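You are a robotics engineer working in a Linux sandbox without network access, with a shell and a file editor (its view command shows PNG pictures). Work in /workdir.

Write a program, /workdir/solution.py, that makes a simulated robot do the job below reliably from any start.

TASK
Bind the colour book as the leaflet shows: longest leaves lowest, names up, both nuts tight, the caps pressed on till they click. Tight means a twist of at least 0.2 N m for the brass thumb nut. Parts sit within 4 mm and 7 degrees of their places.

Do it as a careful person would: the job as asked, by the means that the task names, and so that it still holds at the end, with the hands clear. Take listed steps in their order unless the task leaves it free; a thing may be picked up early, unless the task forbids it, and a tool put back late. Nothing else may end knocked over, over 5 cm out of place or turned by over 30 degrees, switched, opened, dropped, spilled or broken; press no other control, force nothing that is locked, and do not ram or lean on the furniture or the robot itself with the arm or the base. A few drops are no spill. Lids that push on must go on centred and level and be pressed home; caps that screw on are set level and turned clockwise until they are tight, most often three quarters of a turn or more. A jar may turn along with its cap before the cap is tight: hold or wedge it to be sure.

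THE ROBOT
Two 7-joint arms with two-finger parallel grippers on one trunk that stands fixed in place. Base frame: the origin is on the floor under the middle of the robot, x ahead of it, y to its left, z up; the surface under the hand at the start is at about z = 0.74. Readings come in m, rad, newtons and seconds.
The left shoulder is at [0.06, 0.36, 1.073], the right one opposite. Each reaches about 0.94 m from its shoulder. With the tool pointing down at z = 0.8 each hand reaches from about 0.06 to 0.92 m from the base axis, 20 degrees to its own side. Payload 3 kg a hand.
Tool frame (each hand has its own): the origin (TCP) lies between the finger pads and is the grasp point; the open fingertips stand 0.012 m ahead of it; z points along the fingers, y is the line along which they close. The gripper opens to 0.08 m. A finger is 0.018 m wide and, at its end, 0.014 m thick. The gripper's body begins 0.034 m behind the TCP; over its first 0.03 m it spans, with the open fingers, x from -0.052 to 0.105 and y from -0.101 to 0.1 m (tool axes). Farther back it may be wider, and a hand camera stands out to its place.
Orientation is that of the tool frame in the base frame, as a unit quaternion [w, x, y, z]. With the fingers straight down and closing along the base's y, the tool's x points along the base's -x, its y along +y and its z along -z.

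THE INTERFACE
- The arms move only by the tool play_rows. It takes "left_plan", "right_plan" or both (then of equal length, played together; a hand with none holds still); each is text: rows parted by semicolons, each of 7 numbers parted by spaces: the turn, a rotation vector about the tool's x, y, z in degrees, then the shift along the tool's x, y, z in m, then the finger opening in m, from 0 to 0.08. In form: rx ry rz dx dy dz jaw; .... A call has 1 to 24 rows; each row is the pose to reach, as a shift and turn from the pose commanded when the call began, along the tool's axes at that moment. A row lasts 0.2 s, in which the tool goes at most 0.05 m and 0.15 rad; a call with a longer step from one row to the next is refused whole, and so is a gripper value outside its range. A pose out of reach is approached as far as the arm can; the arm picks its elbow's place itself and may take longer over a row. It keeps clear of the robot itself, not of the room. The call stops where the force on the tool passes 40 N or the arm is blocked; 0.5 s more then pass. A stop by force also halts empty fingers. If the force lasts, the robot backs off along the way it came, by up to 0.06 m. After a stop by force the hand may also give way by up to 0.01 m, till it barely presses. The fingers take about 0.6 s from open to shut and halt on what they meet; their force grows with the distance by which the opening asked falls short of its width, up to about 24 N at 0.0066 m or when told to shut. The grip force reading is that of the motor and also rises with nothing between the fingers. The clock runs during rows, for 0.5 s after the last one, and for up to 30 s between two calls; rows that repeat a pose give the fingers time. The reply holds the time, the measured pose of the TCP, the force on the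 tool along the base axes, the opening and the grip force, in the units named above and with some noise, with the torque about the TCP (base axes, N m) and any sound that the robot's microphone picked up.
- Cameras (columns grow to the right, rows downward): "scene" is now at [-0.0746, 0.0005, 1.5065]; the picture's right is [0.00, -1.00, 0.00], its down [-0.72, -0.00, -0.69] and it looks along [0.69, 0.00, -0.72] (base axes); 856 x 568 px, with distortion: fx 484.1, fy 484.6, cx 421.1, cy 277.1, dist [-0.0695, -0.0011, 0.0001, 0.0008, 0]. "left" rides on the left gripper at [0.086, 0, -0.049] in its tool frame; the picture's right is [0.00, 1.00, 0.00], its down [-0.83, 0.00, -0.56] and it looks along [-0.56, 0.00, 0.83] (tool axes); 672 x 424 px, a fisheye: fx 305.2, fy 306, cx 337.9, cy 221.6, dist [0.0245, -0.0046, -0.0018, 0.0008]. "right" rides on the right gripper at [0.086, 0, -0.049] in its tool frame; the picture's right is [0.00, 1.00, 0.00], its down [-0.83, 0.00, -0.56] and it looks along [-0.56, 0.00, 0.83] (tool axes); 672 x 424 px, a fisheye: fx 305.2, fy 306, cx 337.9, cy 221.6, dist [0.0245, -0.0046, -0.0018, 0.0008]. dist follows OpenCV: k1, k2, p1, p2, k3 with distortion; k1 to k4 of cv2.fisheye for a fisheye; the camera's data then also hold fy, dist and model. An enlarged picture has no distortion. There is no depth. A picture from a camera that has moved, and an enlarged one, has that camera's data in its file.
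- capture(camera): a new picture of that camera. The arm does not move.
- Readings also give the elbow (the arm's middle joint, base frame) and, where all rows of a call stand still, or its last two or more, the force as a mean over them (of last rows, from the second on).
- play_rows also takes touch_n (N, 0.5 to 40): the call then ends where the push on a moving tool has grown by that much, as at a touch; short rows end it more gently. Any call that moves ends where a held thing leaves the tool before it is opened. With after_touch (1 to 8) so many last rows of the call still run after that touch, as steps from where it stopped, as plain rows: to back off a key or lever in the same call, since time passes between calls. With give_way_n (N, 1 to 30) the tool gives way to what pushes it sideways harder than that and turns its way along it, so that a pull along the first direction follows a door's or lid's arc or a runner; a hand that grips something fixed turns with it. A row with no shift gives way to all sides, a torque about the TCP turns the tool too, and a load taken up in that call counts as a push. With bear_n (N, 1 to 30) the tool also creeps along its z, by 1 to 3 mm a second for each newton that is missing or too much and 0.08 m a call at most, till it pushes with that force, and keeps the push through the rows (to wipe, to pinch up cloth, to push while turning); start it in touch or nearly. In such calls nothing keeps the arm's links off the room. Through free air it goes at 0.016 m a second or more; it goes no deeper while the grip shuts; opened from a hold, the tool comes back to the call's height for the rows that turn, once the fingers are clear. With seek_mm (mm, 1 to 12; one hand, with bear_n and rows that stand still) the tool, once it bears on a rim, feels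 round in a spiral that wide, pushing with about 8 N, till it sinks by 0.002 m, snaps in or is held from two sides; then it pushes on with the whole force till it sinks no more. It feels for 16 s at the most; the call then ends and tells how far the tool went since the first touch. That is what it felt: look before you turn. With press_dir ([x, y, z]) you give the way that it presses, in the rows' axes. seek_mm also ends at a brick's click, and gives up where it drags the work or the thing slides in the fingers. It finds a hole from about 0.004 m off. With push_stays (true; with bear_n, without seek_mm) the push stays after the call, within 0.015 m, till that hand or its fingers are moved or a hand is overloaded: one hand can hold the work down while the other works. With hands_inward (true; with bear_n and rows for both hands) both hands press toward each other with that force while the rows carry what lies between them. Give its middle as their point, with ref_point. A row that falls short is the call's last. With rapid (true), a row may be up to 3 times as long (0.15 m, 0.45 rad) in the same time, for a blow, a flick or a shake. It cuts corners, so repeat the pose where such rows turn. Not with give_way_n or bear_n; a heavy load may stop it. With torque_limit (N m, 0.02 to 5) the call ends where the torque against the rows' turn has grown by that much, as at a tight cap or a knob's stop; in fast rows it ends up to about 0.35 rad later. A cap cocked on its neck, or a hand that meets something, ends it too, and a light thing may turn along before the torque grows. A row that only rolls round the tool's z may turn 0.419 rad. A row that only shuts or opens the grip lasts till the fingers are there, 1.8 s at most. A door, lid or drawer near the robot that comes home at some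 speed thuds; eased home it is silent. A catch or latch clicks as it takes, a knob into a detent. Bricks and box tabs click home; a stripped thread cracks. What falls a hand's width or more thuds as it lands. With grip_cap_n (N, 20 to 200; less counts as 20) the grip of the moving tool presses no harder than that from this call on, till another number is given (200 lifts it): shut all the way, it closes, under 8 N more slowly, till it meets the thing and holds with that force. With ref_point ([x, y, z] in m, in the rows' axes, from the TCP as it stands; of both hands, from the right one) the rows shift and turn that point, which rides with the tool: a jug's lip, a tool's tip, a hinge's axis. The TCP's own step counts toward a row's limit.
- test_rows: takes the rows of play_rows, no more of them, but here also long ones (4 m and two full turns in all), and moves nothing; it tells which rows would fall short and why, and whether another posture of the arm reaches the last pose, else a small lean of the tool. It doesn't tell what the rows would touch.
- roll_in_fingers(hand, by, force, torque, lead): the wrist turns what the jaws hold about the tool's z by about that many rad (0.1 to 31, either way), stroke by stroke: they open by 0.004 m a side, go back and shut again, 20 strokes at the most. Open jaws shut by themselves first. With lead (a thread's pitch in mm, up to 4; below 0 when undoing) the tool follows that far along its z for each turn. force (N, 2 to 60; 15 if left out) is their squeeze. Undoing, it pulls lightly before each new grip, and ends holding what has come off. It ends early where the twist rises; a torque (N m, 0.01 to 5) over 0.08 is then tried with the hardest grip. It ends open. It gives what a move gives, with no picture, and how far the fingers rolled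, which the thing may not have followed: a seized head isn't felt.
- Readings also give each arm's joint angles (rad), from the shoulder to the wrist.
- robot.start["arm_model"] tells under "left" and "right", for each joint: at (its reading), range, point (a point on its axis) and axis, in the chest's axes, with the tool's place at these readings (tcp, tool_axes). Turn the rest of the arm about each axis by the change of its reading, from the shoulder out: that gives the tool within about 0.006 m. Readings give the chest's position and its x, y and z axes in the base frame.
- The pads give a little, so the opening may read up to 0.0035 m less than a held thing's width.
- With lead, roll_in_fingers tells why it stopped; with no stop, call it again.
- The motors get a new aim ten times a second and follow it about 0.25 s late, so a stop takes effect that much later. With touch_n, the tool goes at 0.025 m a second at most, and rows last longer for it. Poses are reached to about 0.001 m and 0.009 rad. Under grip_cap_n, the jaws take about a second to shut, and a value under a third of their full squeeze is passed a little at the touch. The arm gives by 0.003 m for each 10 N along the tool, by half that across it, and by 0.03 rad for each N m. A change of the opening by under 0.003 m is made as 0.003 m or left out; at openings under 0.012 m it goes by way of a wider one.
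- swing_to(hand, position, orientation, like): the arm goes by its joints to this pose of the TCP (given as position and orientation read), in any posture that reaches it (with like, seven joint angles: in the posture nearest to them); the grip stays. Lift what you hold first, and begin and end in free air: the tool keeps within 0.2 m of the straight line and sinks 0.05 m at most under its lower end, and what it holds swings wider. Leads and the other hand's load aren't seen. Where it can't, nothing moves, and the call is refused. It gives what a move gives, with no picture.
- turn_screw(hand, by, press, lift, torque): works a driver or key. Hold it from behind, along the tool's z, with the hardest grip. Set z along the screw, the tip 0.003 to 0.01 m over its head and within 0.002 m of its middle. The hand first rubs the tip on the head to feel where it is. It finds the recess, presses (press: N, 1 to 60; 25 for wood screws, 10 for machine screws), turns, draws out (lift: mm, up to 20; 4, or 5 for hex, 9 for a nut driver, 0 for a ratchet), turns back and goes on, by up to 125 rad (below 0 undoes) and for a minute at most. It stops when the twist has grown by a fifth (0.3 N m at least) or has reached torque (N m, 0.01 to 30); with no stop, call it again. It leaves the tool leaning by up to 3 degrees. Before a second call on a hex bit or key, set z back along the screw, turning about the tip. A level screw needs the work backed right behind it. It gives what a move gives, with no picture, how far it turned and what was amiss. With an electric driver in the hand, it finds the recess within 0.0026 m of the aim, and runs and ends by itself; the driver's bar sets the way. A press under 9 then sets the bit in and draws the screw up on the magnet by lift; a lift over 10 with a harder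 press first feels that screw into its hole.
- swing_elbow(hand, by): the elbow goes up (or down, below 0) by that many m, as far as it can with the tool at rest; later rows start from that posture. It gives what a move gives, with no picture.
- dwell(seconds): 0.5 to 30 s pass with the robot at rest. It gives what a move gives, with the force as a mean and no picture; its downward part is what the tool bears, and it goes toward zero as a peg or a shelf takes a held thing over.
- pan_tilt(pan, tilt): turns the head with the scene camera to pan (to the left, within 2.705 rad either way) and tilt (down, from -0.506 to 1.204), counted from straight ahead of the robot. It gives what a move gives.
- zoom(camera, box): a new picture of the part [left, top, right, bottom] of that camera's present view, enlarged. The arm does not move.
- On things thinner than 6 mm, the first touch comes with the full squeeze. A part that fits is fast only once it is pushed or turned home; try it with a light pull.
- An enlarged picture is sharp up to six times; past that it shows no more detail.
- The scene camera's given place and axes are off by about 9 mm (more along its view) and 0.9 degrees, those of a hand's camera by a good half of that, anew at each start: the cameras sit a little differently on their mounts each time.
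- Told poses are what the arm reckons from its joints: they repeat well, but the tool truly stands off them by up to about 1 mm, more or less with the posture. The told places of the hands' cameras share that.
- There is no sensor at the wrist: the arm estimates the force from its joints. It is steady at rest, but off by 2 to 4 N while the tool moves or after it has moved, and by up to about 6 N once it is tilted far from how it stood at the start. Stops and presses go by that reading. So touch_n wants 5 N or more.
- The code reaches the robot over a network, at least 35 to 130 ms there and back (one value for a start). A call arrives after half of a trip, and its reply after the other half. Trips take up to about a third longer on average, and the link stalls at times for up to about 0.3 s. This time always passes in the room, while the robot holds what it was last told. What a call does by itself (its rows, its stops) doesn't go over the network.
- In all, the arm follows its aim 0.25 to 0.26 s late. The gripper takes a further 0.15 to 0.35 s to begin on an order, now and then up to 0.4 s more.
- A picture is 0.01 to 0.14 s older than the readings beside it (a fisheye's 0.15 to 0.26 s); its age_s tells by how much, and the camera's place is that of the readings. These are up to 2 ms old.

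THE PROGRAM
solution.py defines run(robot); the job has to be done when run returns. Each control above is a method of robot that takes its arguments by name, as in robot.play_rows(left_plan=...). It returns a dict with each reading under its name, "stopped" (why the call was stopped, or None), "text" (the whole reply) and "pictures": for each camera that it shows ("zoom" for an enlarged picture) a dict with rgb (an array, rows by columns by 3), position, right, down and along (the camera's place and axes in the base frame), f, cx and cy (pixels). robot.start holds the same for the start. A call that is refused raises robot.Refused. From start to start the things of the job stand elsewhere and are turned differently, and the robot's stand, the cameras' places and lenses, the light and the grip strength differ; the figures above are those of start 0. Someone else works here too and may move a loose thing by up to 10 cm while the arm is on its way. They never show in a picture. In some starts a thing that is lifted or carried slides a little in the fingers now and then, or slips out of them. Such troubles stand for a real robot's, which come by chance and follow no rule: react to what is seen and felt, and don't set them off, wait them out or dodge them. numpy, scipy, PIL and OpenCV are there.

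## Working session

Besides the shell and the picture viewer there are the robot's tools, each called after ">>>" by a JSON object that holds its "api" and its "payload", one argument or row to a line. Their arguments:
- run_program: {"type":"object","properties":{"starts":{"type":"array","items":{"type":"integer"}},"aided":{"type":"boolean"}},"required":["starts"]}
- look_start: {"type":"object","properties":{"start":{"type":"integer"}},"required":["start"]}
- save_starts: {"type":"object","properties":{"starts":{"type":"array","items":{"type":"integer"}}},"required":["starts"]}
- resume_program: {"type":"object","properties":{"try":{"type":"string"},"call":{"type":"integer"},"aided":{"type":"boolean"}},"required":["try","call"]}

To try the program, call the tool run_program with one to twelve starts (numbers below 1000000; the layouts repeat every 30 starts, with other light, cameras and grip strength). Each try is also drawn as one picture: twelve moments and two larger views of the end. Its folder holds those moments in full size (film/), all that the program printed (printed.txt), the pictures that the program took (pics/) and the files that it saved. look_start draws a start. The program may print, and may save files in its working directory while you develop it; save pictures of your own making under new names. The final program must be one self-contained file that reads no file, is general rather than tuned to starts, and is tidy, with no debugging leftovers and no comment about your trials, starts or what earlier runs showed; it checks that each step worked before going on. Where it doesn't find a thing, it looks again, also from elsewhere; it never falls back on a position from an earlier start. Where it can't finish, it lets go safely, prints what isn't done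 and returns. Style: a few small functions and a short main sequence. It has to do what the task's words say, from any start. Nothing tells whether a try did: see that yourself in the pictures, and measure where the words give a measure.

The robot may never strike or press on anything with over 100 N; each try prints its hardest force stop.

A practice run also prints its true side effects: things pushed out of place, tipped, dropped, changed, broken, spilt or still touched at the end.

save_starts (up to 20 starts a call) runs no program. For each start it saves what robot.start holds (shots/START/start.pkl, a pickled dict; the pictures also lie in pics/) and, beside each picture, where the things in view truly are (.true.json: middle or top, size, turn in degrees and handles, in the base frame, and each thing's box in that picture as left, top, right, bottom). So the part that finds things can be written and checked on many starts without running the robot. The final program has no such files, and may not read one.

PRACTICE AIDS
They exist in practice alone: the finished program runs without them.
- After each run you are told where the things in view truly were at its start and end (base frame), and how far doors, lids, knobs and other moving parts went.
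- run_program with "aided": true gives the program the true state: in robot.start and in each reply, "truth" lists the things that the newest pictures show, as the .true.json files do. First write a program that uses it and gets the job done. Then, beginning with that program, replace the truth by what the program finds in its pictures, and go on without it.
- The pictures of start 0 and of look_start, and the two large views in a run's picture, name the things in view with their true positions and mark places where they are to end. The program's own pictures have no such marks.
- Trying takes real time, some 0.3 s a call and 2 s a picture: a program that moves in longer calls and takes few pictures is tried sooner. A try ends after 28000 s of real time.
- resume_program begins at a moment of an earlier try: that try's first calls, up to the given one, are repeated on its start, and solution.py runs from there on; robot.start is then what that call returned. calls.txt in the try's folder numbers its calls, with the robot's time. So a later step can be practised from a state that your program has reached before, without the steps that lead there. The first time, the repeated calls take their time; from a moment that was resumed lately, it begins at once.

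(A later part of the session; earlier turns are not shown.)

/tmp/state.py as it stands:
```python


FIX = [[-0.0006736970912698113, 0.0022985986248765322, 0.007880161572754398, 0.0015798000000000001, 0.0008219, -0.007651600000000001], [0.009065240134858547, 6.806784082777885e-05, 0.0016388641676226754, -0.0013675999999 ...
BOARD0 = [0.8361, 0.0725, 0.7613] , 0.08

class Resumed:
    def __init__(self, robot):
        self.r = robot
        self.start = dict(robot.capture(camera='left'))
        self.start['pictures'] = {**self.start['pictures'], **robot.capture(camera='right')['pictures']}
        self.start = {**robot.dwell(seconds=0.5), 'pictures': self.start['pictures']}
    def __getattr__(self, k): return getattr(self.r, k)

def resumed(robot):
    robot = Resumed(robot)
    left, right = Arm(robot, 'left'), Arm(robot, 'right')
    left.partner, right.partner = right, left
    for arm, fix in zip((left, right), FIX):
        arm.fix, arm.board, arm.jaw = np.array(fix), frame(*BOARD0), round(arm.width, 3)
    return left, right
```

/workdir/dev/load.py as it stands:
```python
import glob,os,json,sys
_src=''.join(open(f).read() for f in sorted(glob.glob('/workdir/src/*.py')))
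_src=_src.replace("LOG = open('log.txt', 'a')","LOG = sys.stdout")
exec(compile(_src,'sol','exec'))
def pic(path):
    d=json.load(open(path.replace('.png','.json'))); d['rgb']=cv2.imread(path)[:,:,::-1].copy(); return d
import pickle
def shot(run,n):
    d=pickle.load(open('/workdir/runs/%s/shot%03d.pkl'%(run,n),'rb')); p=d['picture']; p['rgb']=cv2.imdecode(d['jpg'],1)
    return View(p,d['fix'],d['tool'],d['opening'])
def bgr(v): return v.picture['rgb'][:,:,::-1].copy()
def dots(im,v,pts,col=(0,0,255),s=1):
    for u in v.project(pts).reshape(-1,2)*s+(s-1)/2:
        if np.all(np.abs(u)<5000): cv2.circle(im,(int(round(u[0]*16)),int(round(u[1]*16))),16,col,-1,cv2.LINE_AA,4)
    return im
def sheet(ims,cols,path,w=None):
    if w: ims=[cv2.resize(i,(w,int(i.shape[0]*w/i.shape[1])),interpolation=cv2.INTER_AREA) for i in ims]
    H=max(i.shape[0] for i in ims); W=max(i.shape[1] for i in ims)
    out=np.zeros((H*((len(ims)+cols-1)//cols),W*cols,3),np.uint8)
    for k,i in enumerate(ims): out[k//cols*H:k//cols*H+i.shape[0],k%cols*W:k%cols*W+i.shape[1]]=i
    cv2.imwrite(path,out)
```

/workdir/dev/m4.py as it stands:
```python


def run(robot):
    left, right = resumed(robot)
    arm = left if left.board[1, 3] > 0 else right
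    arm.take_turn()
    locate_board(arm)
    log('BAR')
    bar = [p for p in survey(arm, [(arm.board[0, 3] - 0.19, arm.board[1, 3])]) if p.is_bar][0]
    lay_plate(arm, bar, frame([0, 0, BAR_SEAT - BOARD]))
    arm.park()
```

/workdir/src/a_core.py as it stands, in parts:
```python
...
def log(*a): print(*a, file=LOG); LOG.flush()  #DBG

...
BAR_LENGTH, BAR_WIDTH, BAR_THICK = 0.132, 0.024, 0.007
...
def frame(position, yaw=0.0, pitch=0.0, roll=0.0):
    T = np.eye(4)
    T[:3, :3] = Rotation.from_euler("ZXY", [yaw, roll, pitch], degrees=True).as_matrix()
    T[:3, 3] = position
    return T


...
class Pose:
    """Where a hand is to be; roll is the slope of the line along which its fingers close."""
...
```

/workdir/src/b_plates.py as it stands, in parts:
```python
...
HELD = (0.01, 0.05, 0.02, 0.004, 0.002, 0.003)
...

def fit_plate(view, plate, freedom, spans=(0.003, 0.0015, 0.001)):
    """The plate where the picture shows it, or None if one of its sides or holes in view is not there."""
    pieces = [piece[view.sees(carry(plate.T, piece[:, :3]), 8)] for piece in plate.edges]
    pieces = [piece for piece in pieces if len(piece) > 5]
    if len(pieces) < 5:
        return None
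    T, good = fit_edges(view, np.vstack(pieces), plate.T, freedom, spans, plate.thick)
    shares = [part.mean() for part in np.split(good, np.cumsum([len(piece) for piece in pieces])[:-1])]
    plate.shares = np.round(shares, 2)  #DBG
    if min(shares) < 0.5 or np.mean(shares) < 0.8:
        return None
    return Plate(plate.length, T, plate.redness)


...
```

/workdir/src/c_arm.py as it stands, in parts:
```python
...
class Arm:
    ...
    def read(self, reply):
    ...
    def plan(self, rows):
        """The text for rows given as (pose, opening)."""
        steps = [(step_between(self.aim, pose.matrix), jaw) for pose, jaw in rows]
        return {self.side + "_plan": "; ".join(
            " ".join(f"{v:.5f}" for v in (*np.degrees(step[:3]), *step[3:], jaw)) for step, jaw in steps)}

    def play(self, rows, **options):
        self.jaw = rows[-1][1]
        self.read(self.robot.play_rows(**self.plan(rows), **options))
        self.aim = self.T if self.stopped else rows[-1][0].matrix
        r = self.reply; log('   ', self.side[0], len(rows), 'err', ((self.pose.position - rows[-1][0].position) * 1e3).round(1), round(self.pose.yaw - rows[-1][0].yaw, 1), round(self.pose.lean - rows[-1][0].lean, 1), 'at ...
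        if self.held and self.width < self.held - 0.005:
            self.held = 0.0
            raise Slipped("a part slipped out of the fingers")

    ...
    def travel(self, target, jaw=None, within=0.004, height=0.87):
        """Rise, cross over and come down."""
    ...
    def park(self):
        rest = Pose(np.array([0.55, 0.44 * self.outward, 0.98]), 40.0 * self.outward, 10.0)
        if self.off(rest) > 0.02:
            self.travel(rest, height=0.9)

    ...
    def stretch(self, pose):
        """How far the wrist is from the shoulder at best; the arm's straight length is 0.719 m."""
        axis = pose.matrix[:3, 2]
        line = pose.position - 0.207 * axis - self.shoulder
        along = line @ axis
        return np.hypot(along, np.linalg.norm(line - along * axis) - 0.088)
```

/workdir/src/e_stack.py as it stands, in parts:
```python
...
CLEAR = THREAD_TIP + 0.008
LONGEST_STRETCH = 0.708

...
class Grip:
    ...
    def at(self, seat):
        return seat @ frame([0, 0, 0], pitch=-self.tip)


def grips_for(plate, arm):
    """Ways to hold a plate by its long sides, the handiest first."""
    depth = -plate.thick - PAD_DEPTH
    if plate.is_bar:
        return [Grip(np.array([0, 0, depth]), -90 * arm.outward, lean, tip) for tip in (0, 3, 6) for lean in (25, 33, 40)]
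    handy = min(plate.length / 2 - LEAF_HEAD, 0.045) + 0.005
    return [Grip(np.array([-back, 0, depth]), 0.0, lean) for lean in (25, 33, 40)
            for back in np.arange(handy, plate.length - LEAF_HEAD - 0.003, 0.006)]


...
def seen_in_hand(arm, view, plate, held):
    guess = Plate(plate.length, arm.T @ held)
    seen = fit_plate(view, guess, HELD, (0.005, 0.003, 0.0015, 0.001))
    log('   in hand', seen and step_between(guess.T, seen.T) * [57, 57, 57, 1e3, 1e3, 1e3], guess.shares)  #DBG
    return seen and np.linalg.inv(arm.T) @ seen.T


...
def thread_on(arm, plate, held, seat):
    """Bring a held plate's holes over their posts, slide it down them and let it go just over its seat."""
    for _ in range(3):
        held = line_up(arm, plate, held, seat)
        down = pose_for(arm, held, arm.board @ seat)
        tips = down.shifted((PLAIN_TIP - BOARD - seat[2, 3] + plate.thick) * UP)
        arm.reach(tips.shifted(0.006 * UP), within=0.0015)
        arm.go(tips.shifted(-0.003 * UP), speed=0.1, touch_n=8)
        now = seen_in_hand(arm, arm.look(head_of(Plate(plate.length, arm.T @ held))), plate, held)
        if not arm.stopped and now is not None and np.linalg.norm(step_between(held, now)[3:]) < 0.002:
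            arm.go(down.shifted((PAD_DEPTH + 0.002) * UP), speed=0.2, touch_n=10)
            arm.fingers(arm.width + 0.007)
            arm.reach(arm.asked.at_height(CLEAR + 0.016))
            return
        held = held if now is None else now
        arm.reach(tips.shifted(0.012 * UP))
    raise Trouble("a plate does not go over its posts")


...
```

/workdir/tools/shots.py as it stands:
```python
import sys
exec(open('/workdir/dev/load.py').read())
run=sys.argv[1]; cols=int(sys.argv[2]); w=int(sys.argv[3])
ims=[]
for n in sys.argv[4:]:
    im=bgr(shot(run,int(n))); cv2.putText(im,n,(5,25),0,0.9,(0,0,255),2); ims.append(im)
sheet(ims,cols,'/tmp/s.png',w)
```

>>> {"api": "resume_program", "payload": {
  "try": "015_start2",
  "call": 279
}}

```text
start 2: the program crashed; ended at 478 s after 25 calls; force stops 0; side effects: book bar is still touched; picture: runs/016_start2/film.png
truly, at the start (base frame, m): clay shade leaf middle [0.846, 0.422, 0.759], turned -90.0 degrees; sage shade leaf middle [0.703, 0.422, 0.759], turned -90.0 degrees; pine shade leaf middle [0.831, 0.348, 0.759], turned -90.0 degrees; mist shade leaf middle [0.688, 0.348, 0.759], turned -90.0 degrees; peach shade leaf middle [0.869, 0.274, 0.759], turned -90.0 degrees; brick shade leaf middle [0.726, 0.274, 0.759], turned -90.0 degrees; moss shade leaf middle [0.854, 0.2, 0.759], turned -90.0 degrees; amber shade leaf middle [0.711, 0.2, 0.759], turned -90.0 degrees; willow shade leaf middle [0.868, -0.06, 0.759], turned -90.0 degrees; ivy shade leaf middle [0.725, -0.06, 0.759], turned -90.0 degrees; rust shade leaf middle [0.831, -0.134, 0.759], turned -90.0 degrees; shell shade leaf middle [0.688, -0.134, 0.759], turned -90.0 degrees; fern shade leaf middle [0.846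, -0.208, 0.759], turned -90.0 degrees; apricot shade leaf middle [0.703, -0.208, 0.759], turned -90.0 degrees; clamp bar middle [0.638, 0.07, 0.76], turned -90.0 degrees; brass thumb nut middle [0.86, -0.339, 0.751], turned 54.0 degrees
truly, at the end (base frame, m): clay shade leaf middle [0.784, 0.035, 0.773], turned -90.0 degrees; sage shade leaf middle [0.798, 0.106, 0.783], turned -90.0 degrees; pine shade leaf middle [0.769, 0.106, 0.763], turned -90.0 degrees; mist shade leaf middle [0.814, 0.107, 0.793], turned -90.0 degrees; peach shade leaf middle [0.806, 0.035, 0.788], turned -90.0 degrees; brick shade leaf middle [0.776, 0.034, 0.768], turned -90.0 degrees; moss shade leaf middle [0.792, 0.106, 0.778], turned -90.0 degrees; amber shade leaf middle [0.792, 0.035, 0.778], turned -90.0 degrees; willow shade leaf middle [0.806, 0.106, 0.788], turned -90.0 degrees; ivy shade leaf middle [0.776, 0.106, 0.768], turned -90.0 degrees; rust shade leaf middle [0.769, 0.034, 0.763], turned -90.0 degrees; shell shade leaf middle [0.813, 0.034, 0.793], turned -90.0 degrees; fern shade leaf middle [0.784, 0.106, 0.773], turned -90.0 degrees; apricot shade leaf middle [0.799, 0.034, 0.783], turned -90.0 degrees; clamp bar middle [0.805, 0.07, 0.831], turned -90.0 degrees; brass thumb nut middle [0.86, -0.34, 0.751], turned 56.0 degrees
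Traceback (most recent call last):
  File "solution.py", line 895, in run
    lay_plate(arm, bar, frame([0, 0, BAR_SEAT - BOARD]))
    ~~~~~~~~~^^^^^^^^^^^^^^^^^^^^^^^^^^^^^^^^^^^^^^^^^^^
  File "solution.py", line 863, in lay_plate
    thread_on(arm, plate, held, grip.at(seat))
    ~~~~~~~~~^^^^^^^^^^^^^^^^^^^^^^^^^^^^^^^^^
  File "solution.py", line 834, in thread_on
    held = line_up(arm, plate, held, seat)
  File "solution.py", line 823, in line_up
    raise Trouble("a plate sits askew in the fingers")
<run_path>.Trouble: a plate sits askew in the fingers
```

```bash
cd /workdir && grep -a -A30 BAR runs/016_start2/log.txt | tr -s ' ' | cut -c1-170; python3 tools/shots.py 016_start2 2 500 3 4
```

```text
BAR
 l 6 err [-0.4 0.3 -0.6] 0.0 0.0 at [0.7945 0.0754 0.9189] 0 28 f [-2.2 -1.2 -0.4] w 0.0518 j [ 0.2 0.8 0.2 1.5 -0.7 0.5 -2.3] 445.5 
 l 8 err [-0.5 -0.1 -0.5] -0.1 0.1 at [0.6162 0.0736 0.919 ] 0 28 f [-0.6 1.4 -0.4] w 0.0799 j [ 0.3 0.3 0.1 2.2 -0.9 0.3 -1.9] 447.7 
 shot 2
survey left 
 132 [0.6385 0.0714 0.7631] 0.1 0.00
grip [ 0. 0. -0.01] 25 6 0
 l 21 err [ 0.1 0.1 -1.1] -0.0 0.0 at [0.6276 0.0713 0.8791] 135 27 f [-0.5 -2. 0.4] w 0.0305 j [ 0.5 0.8 -0. 1.4 -0.1 1.4 -0.2] 456.0 
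 l 21 err [ 0.5 0.5 -0.1] 0.0 0.1 at [0.639 0.0692 0.8409] 270 25 f [-0.4 -2.1 -1.2] w 0.0305 j [ 0.6 0.6 -0.2 1.9 0.9 0.6 1.3] 460.8 
 l 5 err [ 0.2 -0.4 -0.8] 0.0 0.1 at [0.6387 0.0683 0.7928] 270 25 f [-1.1 -2.7 -1.1] w 0.0305 j [ 0.5 0.7 -0.1 1.9 0.9 0.6 1.2] 462.5 
 shot 3
pick 0.132 [0.6382 0.0717 0.7628] 0.03484713113769677
 l 4 err [ 0.6 0.4 -0.2] -0.1 0.2 at [0.6388 0.0694 0.7822] 270 25 f [-0.1 -2.2 -0.2] w 0.0305 j [ 0.5 0.7 -0.1 1.9 0.9 0.6 1.2] 464.1 
 l 4 err [ 0.2 0.1 -0.4] 0.1 0.2 at [0.6384 0.0691 0.768 ] 270 25 f [-1. -2.3 -0.7] w 0.0305 j [ 0.5 0.7 -0.1 1.8 1. 0.6 1.2] 465.6 {'touch_n': 10} 
 l 2 err [ 0.2 0.1 -0.4] 0.1 0.2 at [0.6384 0.0691 0.768 ] 270 25 f [-1. -2.2 -0.7] w 0.0232 j [ 0.5 0.7 -0.1 1.8 1. 0.6 1.2] 467.0 
 l 5 err [ 0. 0.3 -0.1] 0.0 0.0 at [0.6384 0.0694 0.8369] 270 25 f [-1.1 -2.8 -1.9] w 0.0232 j [ 0.6 0.6 -0.2 1.9 0.9 0.7 1.3] 468.6 
 l 7 err [ 0.1 0.3 -0. ] -0.1 -0.2 at [0.8045 0.0689 0.837 ] 270 25 f [-1. -2.6 -1.7] w 0.0232 j [ 0.5 1. -0.2 1.2 0.8 0.8 1.4] 470.7 
 shot 4
 in hand [ 0.4316 0.0509 0.0031 -0.0224 -0.4787 -0.032 ] [0.94 1. 1. 0.72 0.59 0.88]
contrast 0.8
fit_board [0.8331 0.0717 0.7612] -0.24 96 0.8
 l 4 err [ 0.2 0.3 -0.4] -0.1 -0.2 at [0.8328 0.07 0.8336] 270 25 f [-1.7 -0.8 -1.9] w 0.0232 j [ 0.4 1.2 -0.2 0.9 0.7 0.9 1.5] 472.6 
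 l 6 err [ 0.2 -0.2 3. ] 0.2 -0.4 at [0.8328 0.0695 0.828 ] 270 25 f [-1.6 -0.9 -1.2] w 0.0232 j [ 0.4 1.2 -0.2 0.9 0.7 0.9 1.5] 474.4 {'touch_n': 8} stopped in row 6 (le
 shot 5
 in hand [ 0.0085 -1.2243 0.4041 -0.2646 0.0321 -0.6112] [0.91 0.9 1. 0.84 0.94 0.56]
 l 4 err [ 0.6 -0.2 0.2] -0.2 0.2 at [0.8332 0.0695 0.8402] 270 26 f [ 0.4 -1.8 -2. ] w 0.0232 j [ 0.4 1.1 -0.2 0.9 0.7 0.9 1.5] 476.0 
 l 4 err [-0.1 -0.3 0.4] 0.2 -0.0 at [0.8048 0.0695 0.839 ] 270 26 f [-0.4 -2.5 -1. ] w 0.0232 j [ 0.4 1. -0.2 1.2 0.8 0.9 1.4] 477.5 
 shot 6
 in hand None [0.83 0.89 1. 0.62 0.69 0.5 ]
contrast 0.85
fit_board [0.8329 0.0717 0.7612] -0.18 96 0.92
```

View /tmp/s.png

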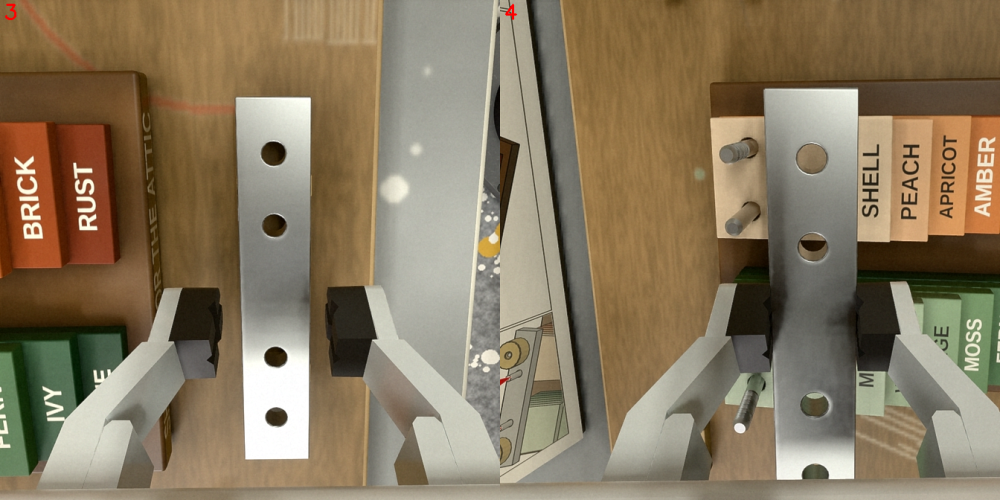

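```bash
cd /workdir && python3 - <<'E'
s=open('src/e_stack.py').read()
s=s.replace("for tip in (0, 3, 6) for lean in (25, 33, 40)]","for tip in (0, 2, 4) for lean in (25, 33, 42)]")
s=s.replace("LONGEST_STRETCH = 0.708","LONGEST_STRETCH = 0.712")
s=s.replace("return seat @ frame([0, 0, 0], pitch=-self.tip)","return seat @ frame([-BAR_THICK / 2 * np.radians(self.tip), 0, 0], pitch=-self.tip)")
s=s.replace("speed=0.1, touch_n=8)","speed=0.1, touch_n=15)").replace("speed=0.2, touch_n=10)","speed=0.2, touch_n=15)")
s=s.replace("fit_plate(view, guess, HELD, (0.005, 0.003, 0.0015, 0.001))","fit_plate(view, guess, HELD, (0.005, 0.003, 0.0015, 0.001), doubt=0.15)")
open('src/e_stack.py','w').write(s)
s=open('src/b_plates.py').read()
s=s.replace("def fit_plate(view, plate, freedom, spans=(0.003, 0.0015, 0.001)):","def fit_plate(view, plate, freedom, spans=(0.003, 0.0015, 0.001), doubt=0.0):")
s=s.replace("if min(shares) < 0.5 or np.mean(shares) < 0.8:","if min(shares) < 0.5 - doubt or np.mean(shares) < 0.8 - doubt:")
open('src/b_plates.py','w').write(s)
s=open('src/c_arm.py').read()
s=s.replace("round(self.pose.lean), 'f'","round(self.pose.lean), round(self.pose.roll, 1), 'f'")
open('src/c_arm.py','w').write(s)
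s=open('dev/m4.py').read()
s=s.replace("    arm.park()\n","""    arm.travel(Pose(np.array([.80, .07, .87]), 120, -10))
    for yaw, lean in ((120, -10), (90, 0), (45, 20)):
        for x in np.arange(.79, .90, .004):
            p = Pose(np.array([x, .07, .83]), yaw, lean)
            r = robot.test_rows(**arm.plan([(p, .05)]))
            if .706 < arm.stretch(p) < .724: log(yaw, lean, round(x, 3), round(arm.stretch(p), 4), r['text'][:150].replace('\\n', ' '))
    arm.park()
""")
open('dev/m4.py','w').write(s)
E
tools/res.sh 015_start2 dev/m4.py
```

```text
(no output)
```

>>> {"api": "resume_program", "payload": {
  "try": "015_start2",
  "call": 279
}}

```text
start 2: the program crashed; ended at 484 s after 29 calls; force stops 0; side effects: none; picture: runs/017_start2/film.png
truly, at the start (base frame, m): clay shade leaf middle [0.846, 0.422, 0.759], turned -90.0 degrees; sage shade leaf middle [0.703, 0.422, 0.759], turned -90.0 degrees; pine shade leaf middle [0.831, 0.348, 0.759], turned -90.0 degrees; mist shade leaf middle [0.688, 0.348, 0.759], turned -90.0 degrees; peach shade leaf middle [0.869, 0.274, 0.759], turned -90.0 degrees; brick shade leaf middle [0.726, 0.274, 0.759], turned -90.0 degrees; moss shade leaf middle [0.854, 0.2, 0.759], turned -90.0 degrees; amber shade leaf middle [0.711, 0.2, 0.759], turned -90.0 degrees; willow shade leaf middle [0.868, -0.06, 0.759], turned -90.0 degrees; ivy shade leaf middle [0.725, -0.06, 0.759], turned -90.0 degrees; rust shade leaf middle [0.831, -0.134, 0.759], turned -90.0 degrees; shell shade leaf middle [0.688, -0.134, 0.759], turned -90.0 degrees; fern shade leaf middle [0.846, -0.208, 0.759], turned -90.0 degrees; apricot shade leaf middle [0.703, -0.208, 0.759], turned -90.0 degrees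; clamp bar middle [0.638, 0.07, 0.76], turned -90.0 degrees; brass thumb nut middle [0.86, -0.339, 0.751], turned 54.0 degrees
truly, at the end (base frame, m): clay shade leaf middle [0.784, 0.035, 0.773], turned -90.0 degrees; sage shade leaf middle [0.798, 0.106, 0.783], turned -90.0 degrees; pine shade leaf middle [0.769, 0.106, 0.763], turned -90.0 degrees; mist shade leaf middle [0.814, 0.107, 0.793], turned -90.0 degrees; peach shade leaf middle [0.806, 0.035, 0.788], turned -90.0 degrees; brick shade leaf middle [0.776, 0.034, 0.768], turned -90.0 degrees; moss shade leaf middle [0.792, 0.106, 0.778], turned -90.0 degrees; amber shade leaf middle [0.792, 0.035, 0.778], turned -90.0 degrees; willow shade leaf middle [0.807, 0.106, 0.788], turned -90.0 degrees; ivy shade leaf middle [0.776, 0.106, 0.768], turned -90.0 degrees; rust shade leaf middle [0.769, 0.034, 0.763], turned -90.0 degrees; shell shade leaf middle [0.813, 0.034, 0.793], turned -90.0 degrees; fern shade leaf middle [0.784, 0.106, 0.773], turned -90.0 degrees; apricot shade leaf middle [0.799, 0.034, 0.783], turned -90.0 degrees; clamp bar middle [0.833, 0.07, 0.799], turned -90.0 degrees; brass thumb nut middle [0.86, -0.34, 0.751], turned 56.0 degrees
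Traceback (most recent call last):
  File "solution.py", line 896, in run
    arm.travel(Pose(np.array([.80, .07, .87]), 120, -10))
    ~~~~~~~~~~^^^^^^^^^^^^^^^^^^^^^^^^^^^^^^^^^^^^^^^^^^^
  File "solution.py", line 550, in travel
    self.reach(target, jaw, within)
    ~~~~~~~~~~^^^^^^^^^^^^^^^^^^^^^
  File "solution.py", line 541, in reach
    raise Trouble(f"the {self.side} hand does not get to {target.position.round(3)}")
<run_path>.Trouble: the left hand does not get to [0.8  0.07 0.87]
```

```bash
cd /workdir && grep -a -A40 'in hand' runs/017_start2/log.txt | tr -s ' ' | cut -c1-420; tail -3 runs/017_start2/calls.txt
```

```text
 in hand [ 0.2616 -0.6897 0.1707 -0.0444 -0.4575 -0.3042] [1. 0.93 1. 0.66 0.91 0.91]
contrast 0.78
fit_board [0.833 0.0718 0.761 ] -0.06 96 0.79
 l 4 err [-0.2 -0.2 -0.3] 0.1 -0.3 at [0.8326 0.0697 0.8339] 270 25 1.3 f [ 1.1 0. -1. ] w 0.0232 j [ 0.4 1.2 -0.2 0.8 0.7 1.1 1.6] 473.0 
 l 6 err [ 0.3 -0.5 0.3] 0.1 -0.3 at [0.8331 0.0694 0.8255] 270 25 1.3 f [-1.4 -1.1 -1.8] w 0.0232 j [ 0.4 1.3 -0.2 0.7 0.7 1.1 1.6] 474.8 {'touch_n': 15} 
 shot 5
 in hand [ 0.1726 0.2832 -0.1266 -0.0418 0.2967 0.4588] [0.94 1. 1. 0.81 0.84 0.84]
 l 5 err [ 0.2 -0.6 0.7] 0.1 -0.3 at [0.833 0.0693 0.8144] 270 25 1.3 f [-0.1 -1.1 -2.2] w 0.0232 j [ 0.4 1.3 -0.2 0.7 0.7 1.1 1.6] 476.7 {'touch_n': 15} 
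 l 2 err [ 0.2 -0.6 0.7] 0.1 -0.3 at [0.833 0.0693 0.8144] 270 25 1.3 f [ 0. -1.1 -1.8] w 0.0302 j [ 0.4 1.3 -0.2 0.7 0.7 1.1 1.6] 477.9 
 l 4 err [ 0.1 -0.2 0.5] 0.1 -0.2 at [0.8329 0.0697 0.8415] 270 25 1.4 f [-2.2 -2.5 -1.1] w 0.0302 j [ 0.4 1.2 -0.2 0.8 0.7 1.1 1.6] 479.3 
 shot 6
 seated [ 0.1498 -0.0223 0.1157 0.5244 -0.4192 -2.1134] [0.97 1. 1. 1. 0.72 0.75 0.81 0.88]
 l 4 err [ 0.1 -0.1 -0.2] -0.1 -0.0 at [0.833 0.0696 0.8698] 270 25 1.2 f [-0.5 -2.3 -0.5] w 0.0302 j [ 0.4 1.2 -0.2 0.8 0.7 1.1 1.6] 480.9 
 l 14 err [12.8 0.2 0.2] 64.7 15.1 at [0.8293 0.07 0.8702] 260 22 1.6 f [ 0.4 -1.7 -0.8] w 0.0302 j [ 0.3 1.3 -0.2 0.5 0.6 1.3 1.5] 482.5 
 l 14 err [27.5 -1.3 0.3] 133.0 30.6 at [0.8275 0.0687 0.8703] 253 21 3.6 f [ 1.8 -1.1 -1.1] w 0.0302 j [ 0.3 1.3 -0.2 0.4 0.5 1.3 1.4] 483.5 
306 480.9 s play_rows
307 482.5 s play_rows
308 483.5 s play_rows
```

```bash
cd /workdir && ls -la . src dev tools runs && wc -l src/*.py
```

```text
.:
total 84
drwxr-xr-x 10 agent agent  4096 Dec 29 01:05 .
drwxr-xr-x 22 root  root   4096 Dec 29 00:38 ..
drwxr-xr-x  2 agent agent  4096 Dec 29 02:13 __pycache__
drwxr-xr-x  2 agent agent  4096 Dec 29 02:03 dev
drwxr-xr-x  2 agent agent  4096 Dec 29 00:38 pics
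drwxr-xr-x 29 agent agent  4096 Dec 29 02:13 runs
drwxr-xr-x 22 agent agent  4096 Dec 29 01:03 shots
-rw-r--r--  1 agent agent 40617 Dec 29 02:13 solution.py
drwxr-xr-x  2 agent agent  4096 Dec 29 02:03 src
drwxr-xr-x  3 agent agent  4096 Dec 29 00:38 start0
drwxr-xr-x  2 agent agent  4096 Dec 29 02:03 tools

dev:
total 88
drwxr-xr-x  2 agent agent 4096 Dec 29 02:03 .
drwxr-xr-x 10 agent agent 4096 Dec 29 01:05 ..
-rw-r--r--  1 agent agent 1925 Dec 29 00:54 base0.py
-rw-r--r--  1 agent agent  744 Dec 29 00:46 e1.py
-rw-r--r--  1 agent agent 1319 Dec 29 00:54 e2.py
-rw-r--r--  1 agent agent 1591 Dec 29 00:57 e3.py
-rw-r--r--  1 agent agent 1194 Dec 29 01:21 load.py
-rw-r--r--  1 agent agent  757 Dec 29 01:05 m1.py
-rw-r--r--  1 agent agent  913 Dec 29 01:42 m2.py
-rw-r--r--  1 agent agent  731 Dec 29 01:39 m3.py
-rw-r--r--  1 agent agent  729 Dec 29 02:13 m4.py
-rw-r--r--  1 agent agent 1859 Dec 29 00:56 t1.py
-rw-r--r--  1 agent agent 1128 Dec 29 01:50 t10.py
-rw-r--r--  1 agent agent  639 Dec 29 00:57 t2.py
-rw-r--r--  1 agent agent 1493 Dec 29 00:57 t3.py
-rw-r--r--  1 agent agent 2646 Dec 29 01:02 t4.py
-rw-r--r--  1 agent agent  628 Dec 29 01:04 t5.py
-rw-r--r--  1 agent agent  604 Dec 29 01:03 t6.py
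-rw-r--r--  1 agent agent  563 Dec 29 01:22 t7.py
-rw-r--r--  1 agent agent  762 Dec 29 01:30 t8.py
-rw-r--r--  1 agent agent  814 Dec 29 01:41 t9.py
-rw-r--r--  1 agent agent 2416 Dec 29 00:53 vis0.py

runs:
total 116
drwxr-xr-x 29 agent agent 4096 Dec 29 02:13 .
drwxr-xr-x 10 agent agent 4096 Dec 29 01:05 ..
drwxr-xr-x  4 agent agent 4096 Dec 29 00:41 001_start0
drwxr-xr-x  4 agent agent 4096 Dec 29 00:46 003_start1
drwxr-xr-x  4 agent agent 4096 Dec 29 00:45 003_start10
drwxr-xr-x  4 agent agent 4096 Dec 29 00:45 003_start11
drwxr-xr-x  4 agent agent 4096 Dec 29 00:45 003_start2
drwxr-xr-x  4 agent agent 4096 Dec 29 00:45 003_start4
drwxr-xr-x  4 agent agent 4096 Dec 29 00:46 003_start5
drwxr-xr-x  4 agent agent 4096 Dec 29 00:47 004_start0
drwxr-xr-x  4 agent agent 4096 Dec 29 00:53 005_start0
drwxr-xr-x  4 agent agent 4096 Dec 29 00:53 005_start2
drwxr-xr-x  4 agent agent 4096 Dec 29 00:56 006_start0
drwxr-xr-x  4 agent agent 4096 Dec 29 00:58 007_start0
drwxr-xr-x  4 agent agent 4096 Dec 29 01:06 009_start18
drwxr-xr-x  4 agent agent 4096 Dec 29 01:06 009_start2
drwxr-xr-x  4 agent agent 4096 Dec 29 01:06 009_start3
drwxr-xr-x  4 agent agent 4096 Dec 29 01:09 010_start2
drwxr-xr-x  4 agent agent 4096 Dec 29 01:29 011_start0
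drwxr-xr-x  4 agent agent 4096 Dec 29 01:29 011_start2
drwxr-xr-x  4 agent agent 4096 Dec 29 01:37 012_start0
drwxr-xr-x  4 agent agent 4096 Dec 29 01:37 012_start2
drwxr-xr-x  4 agent agent 4096 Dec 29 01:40 013_start2
drwxr-xr-x  4 agent agent 4096 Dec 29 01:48 014_start0
drwxr-xr-x  4 agent agent 4096 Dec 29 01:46 014_start2
drwxr-xr-x  4 agent agent 4096 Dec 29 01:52 015_start0
drwxr-xr-x  4 agent agent 4096 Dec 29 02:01 015_start2
drwxr-xr-x  4 agent agent 4096 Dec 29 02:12 016_start2
drwxr-xr-x  4 agent agent 4096 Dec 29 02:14 017_start2

src:
total 56
drwxr-xr-x  2 agent agent  4096 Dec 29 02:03 .
drwxr-xr-x 10 agent agent  4096 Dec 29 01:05 ..
-rw-r--r--  1 agent agent  6567 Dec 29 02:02 a_core.py
-rw-r--r--  1 agent agent 11854 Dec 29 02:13 b_plates.py
-rw-r--r--  1 agent agent  8338 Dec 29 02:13 c_arm.py
-rw-r--r--  1 agent agent  6144 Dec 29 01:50 d_survey.py
-rw-r--r--  1 agent agent  5995 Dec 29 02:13 e_stack.py

tools:
total 32
drwxr-xr-x  2 agent agent 4096 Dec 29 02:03 .
drwxr-xr-x 10 agent agent 4096 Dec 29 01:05 ..
-rwxr-xr-x  1 agent agent  256 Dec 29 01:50 brief.sh
-rwxr-xr-x  1 agent agent  235 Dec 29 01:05 build.sh
-rwxr-xr-x  1 agent agent  189 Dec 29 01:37 lg.sh
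-rw-r--r--  1 agent agent  605 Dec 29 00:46 mont.py
-rwxr-xr-x  1 agent agent 1367 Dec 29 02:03 res.sh
-rw-r--r--  1 agent agent  262 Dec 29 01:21 shots.py
  180 src/a_core.py
  242 src/b_plates.py
  175 src/c_arm.py
  132 src/d_survey.py
  135 src/e_stack.py
  864 total
```

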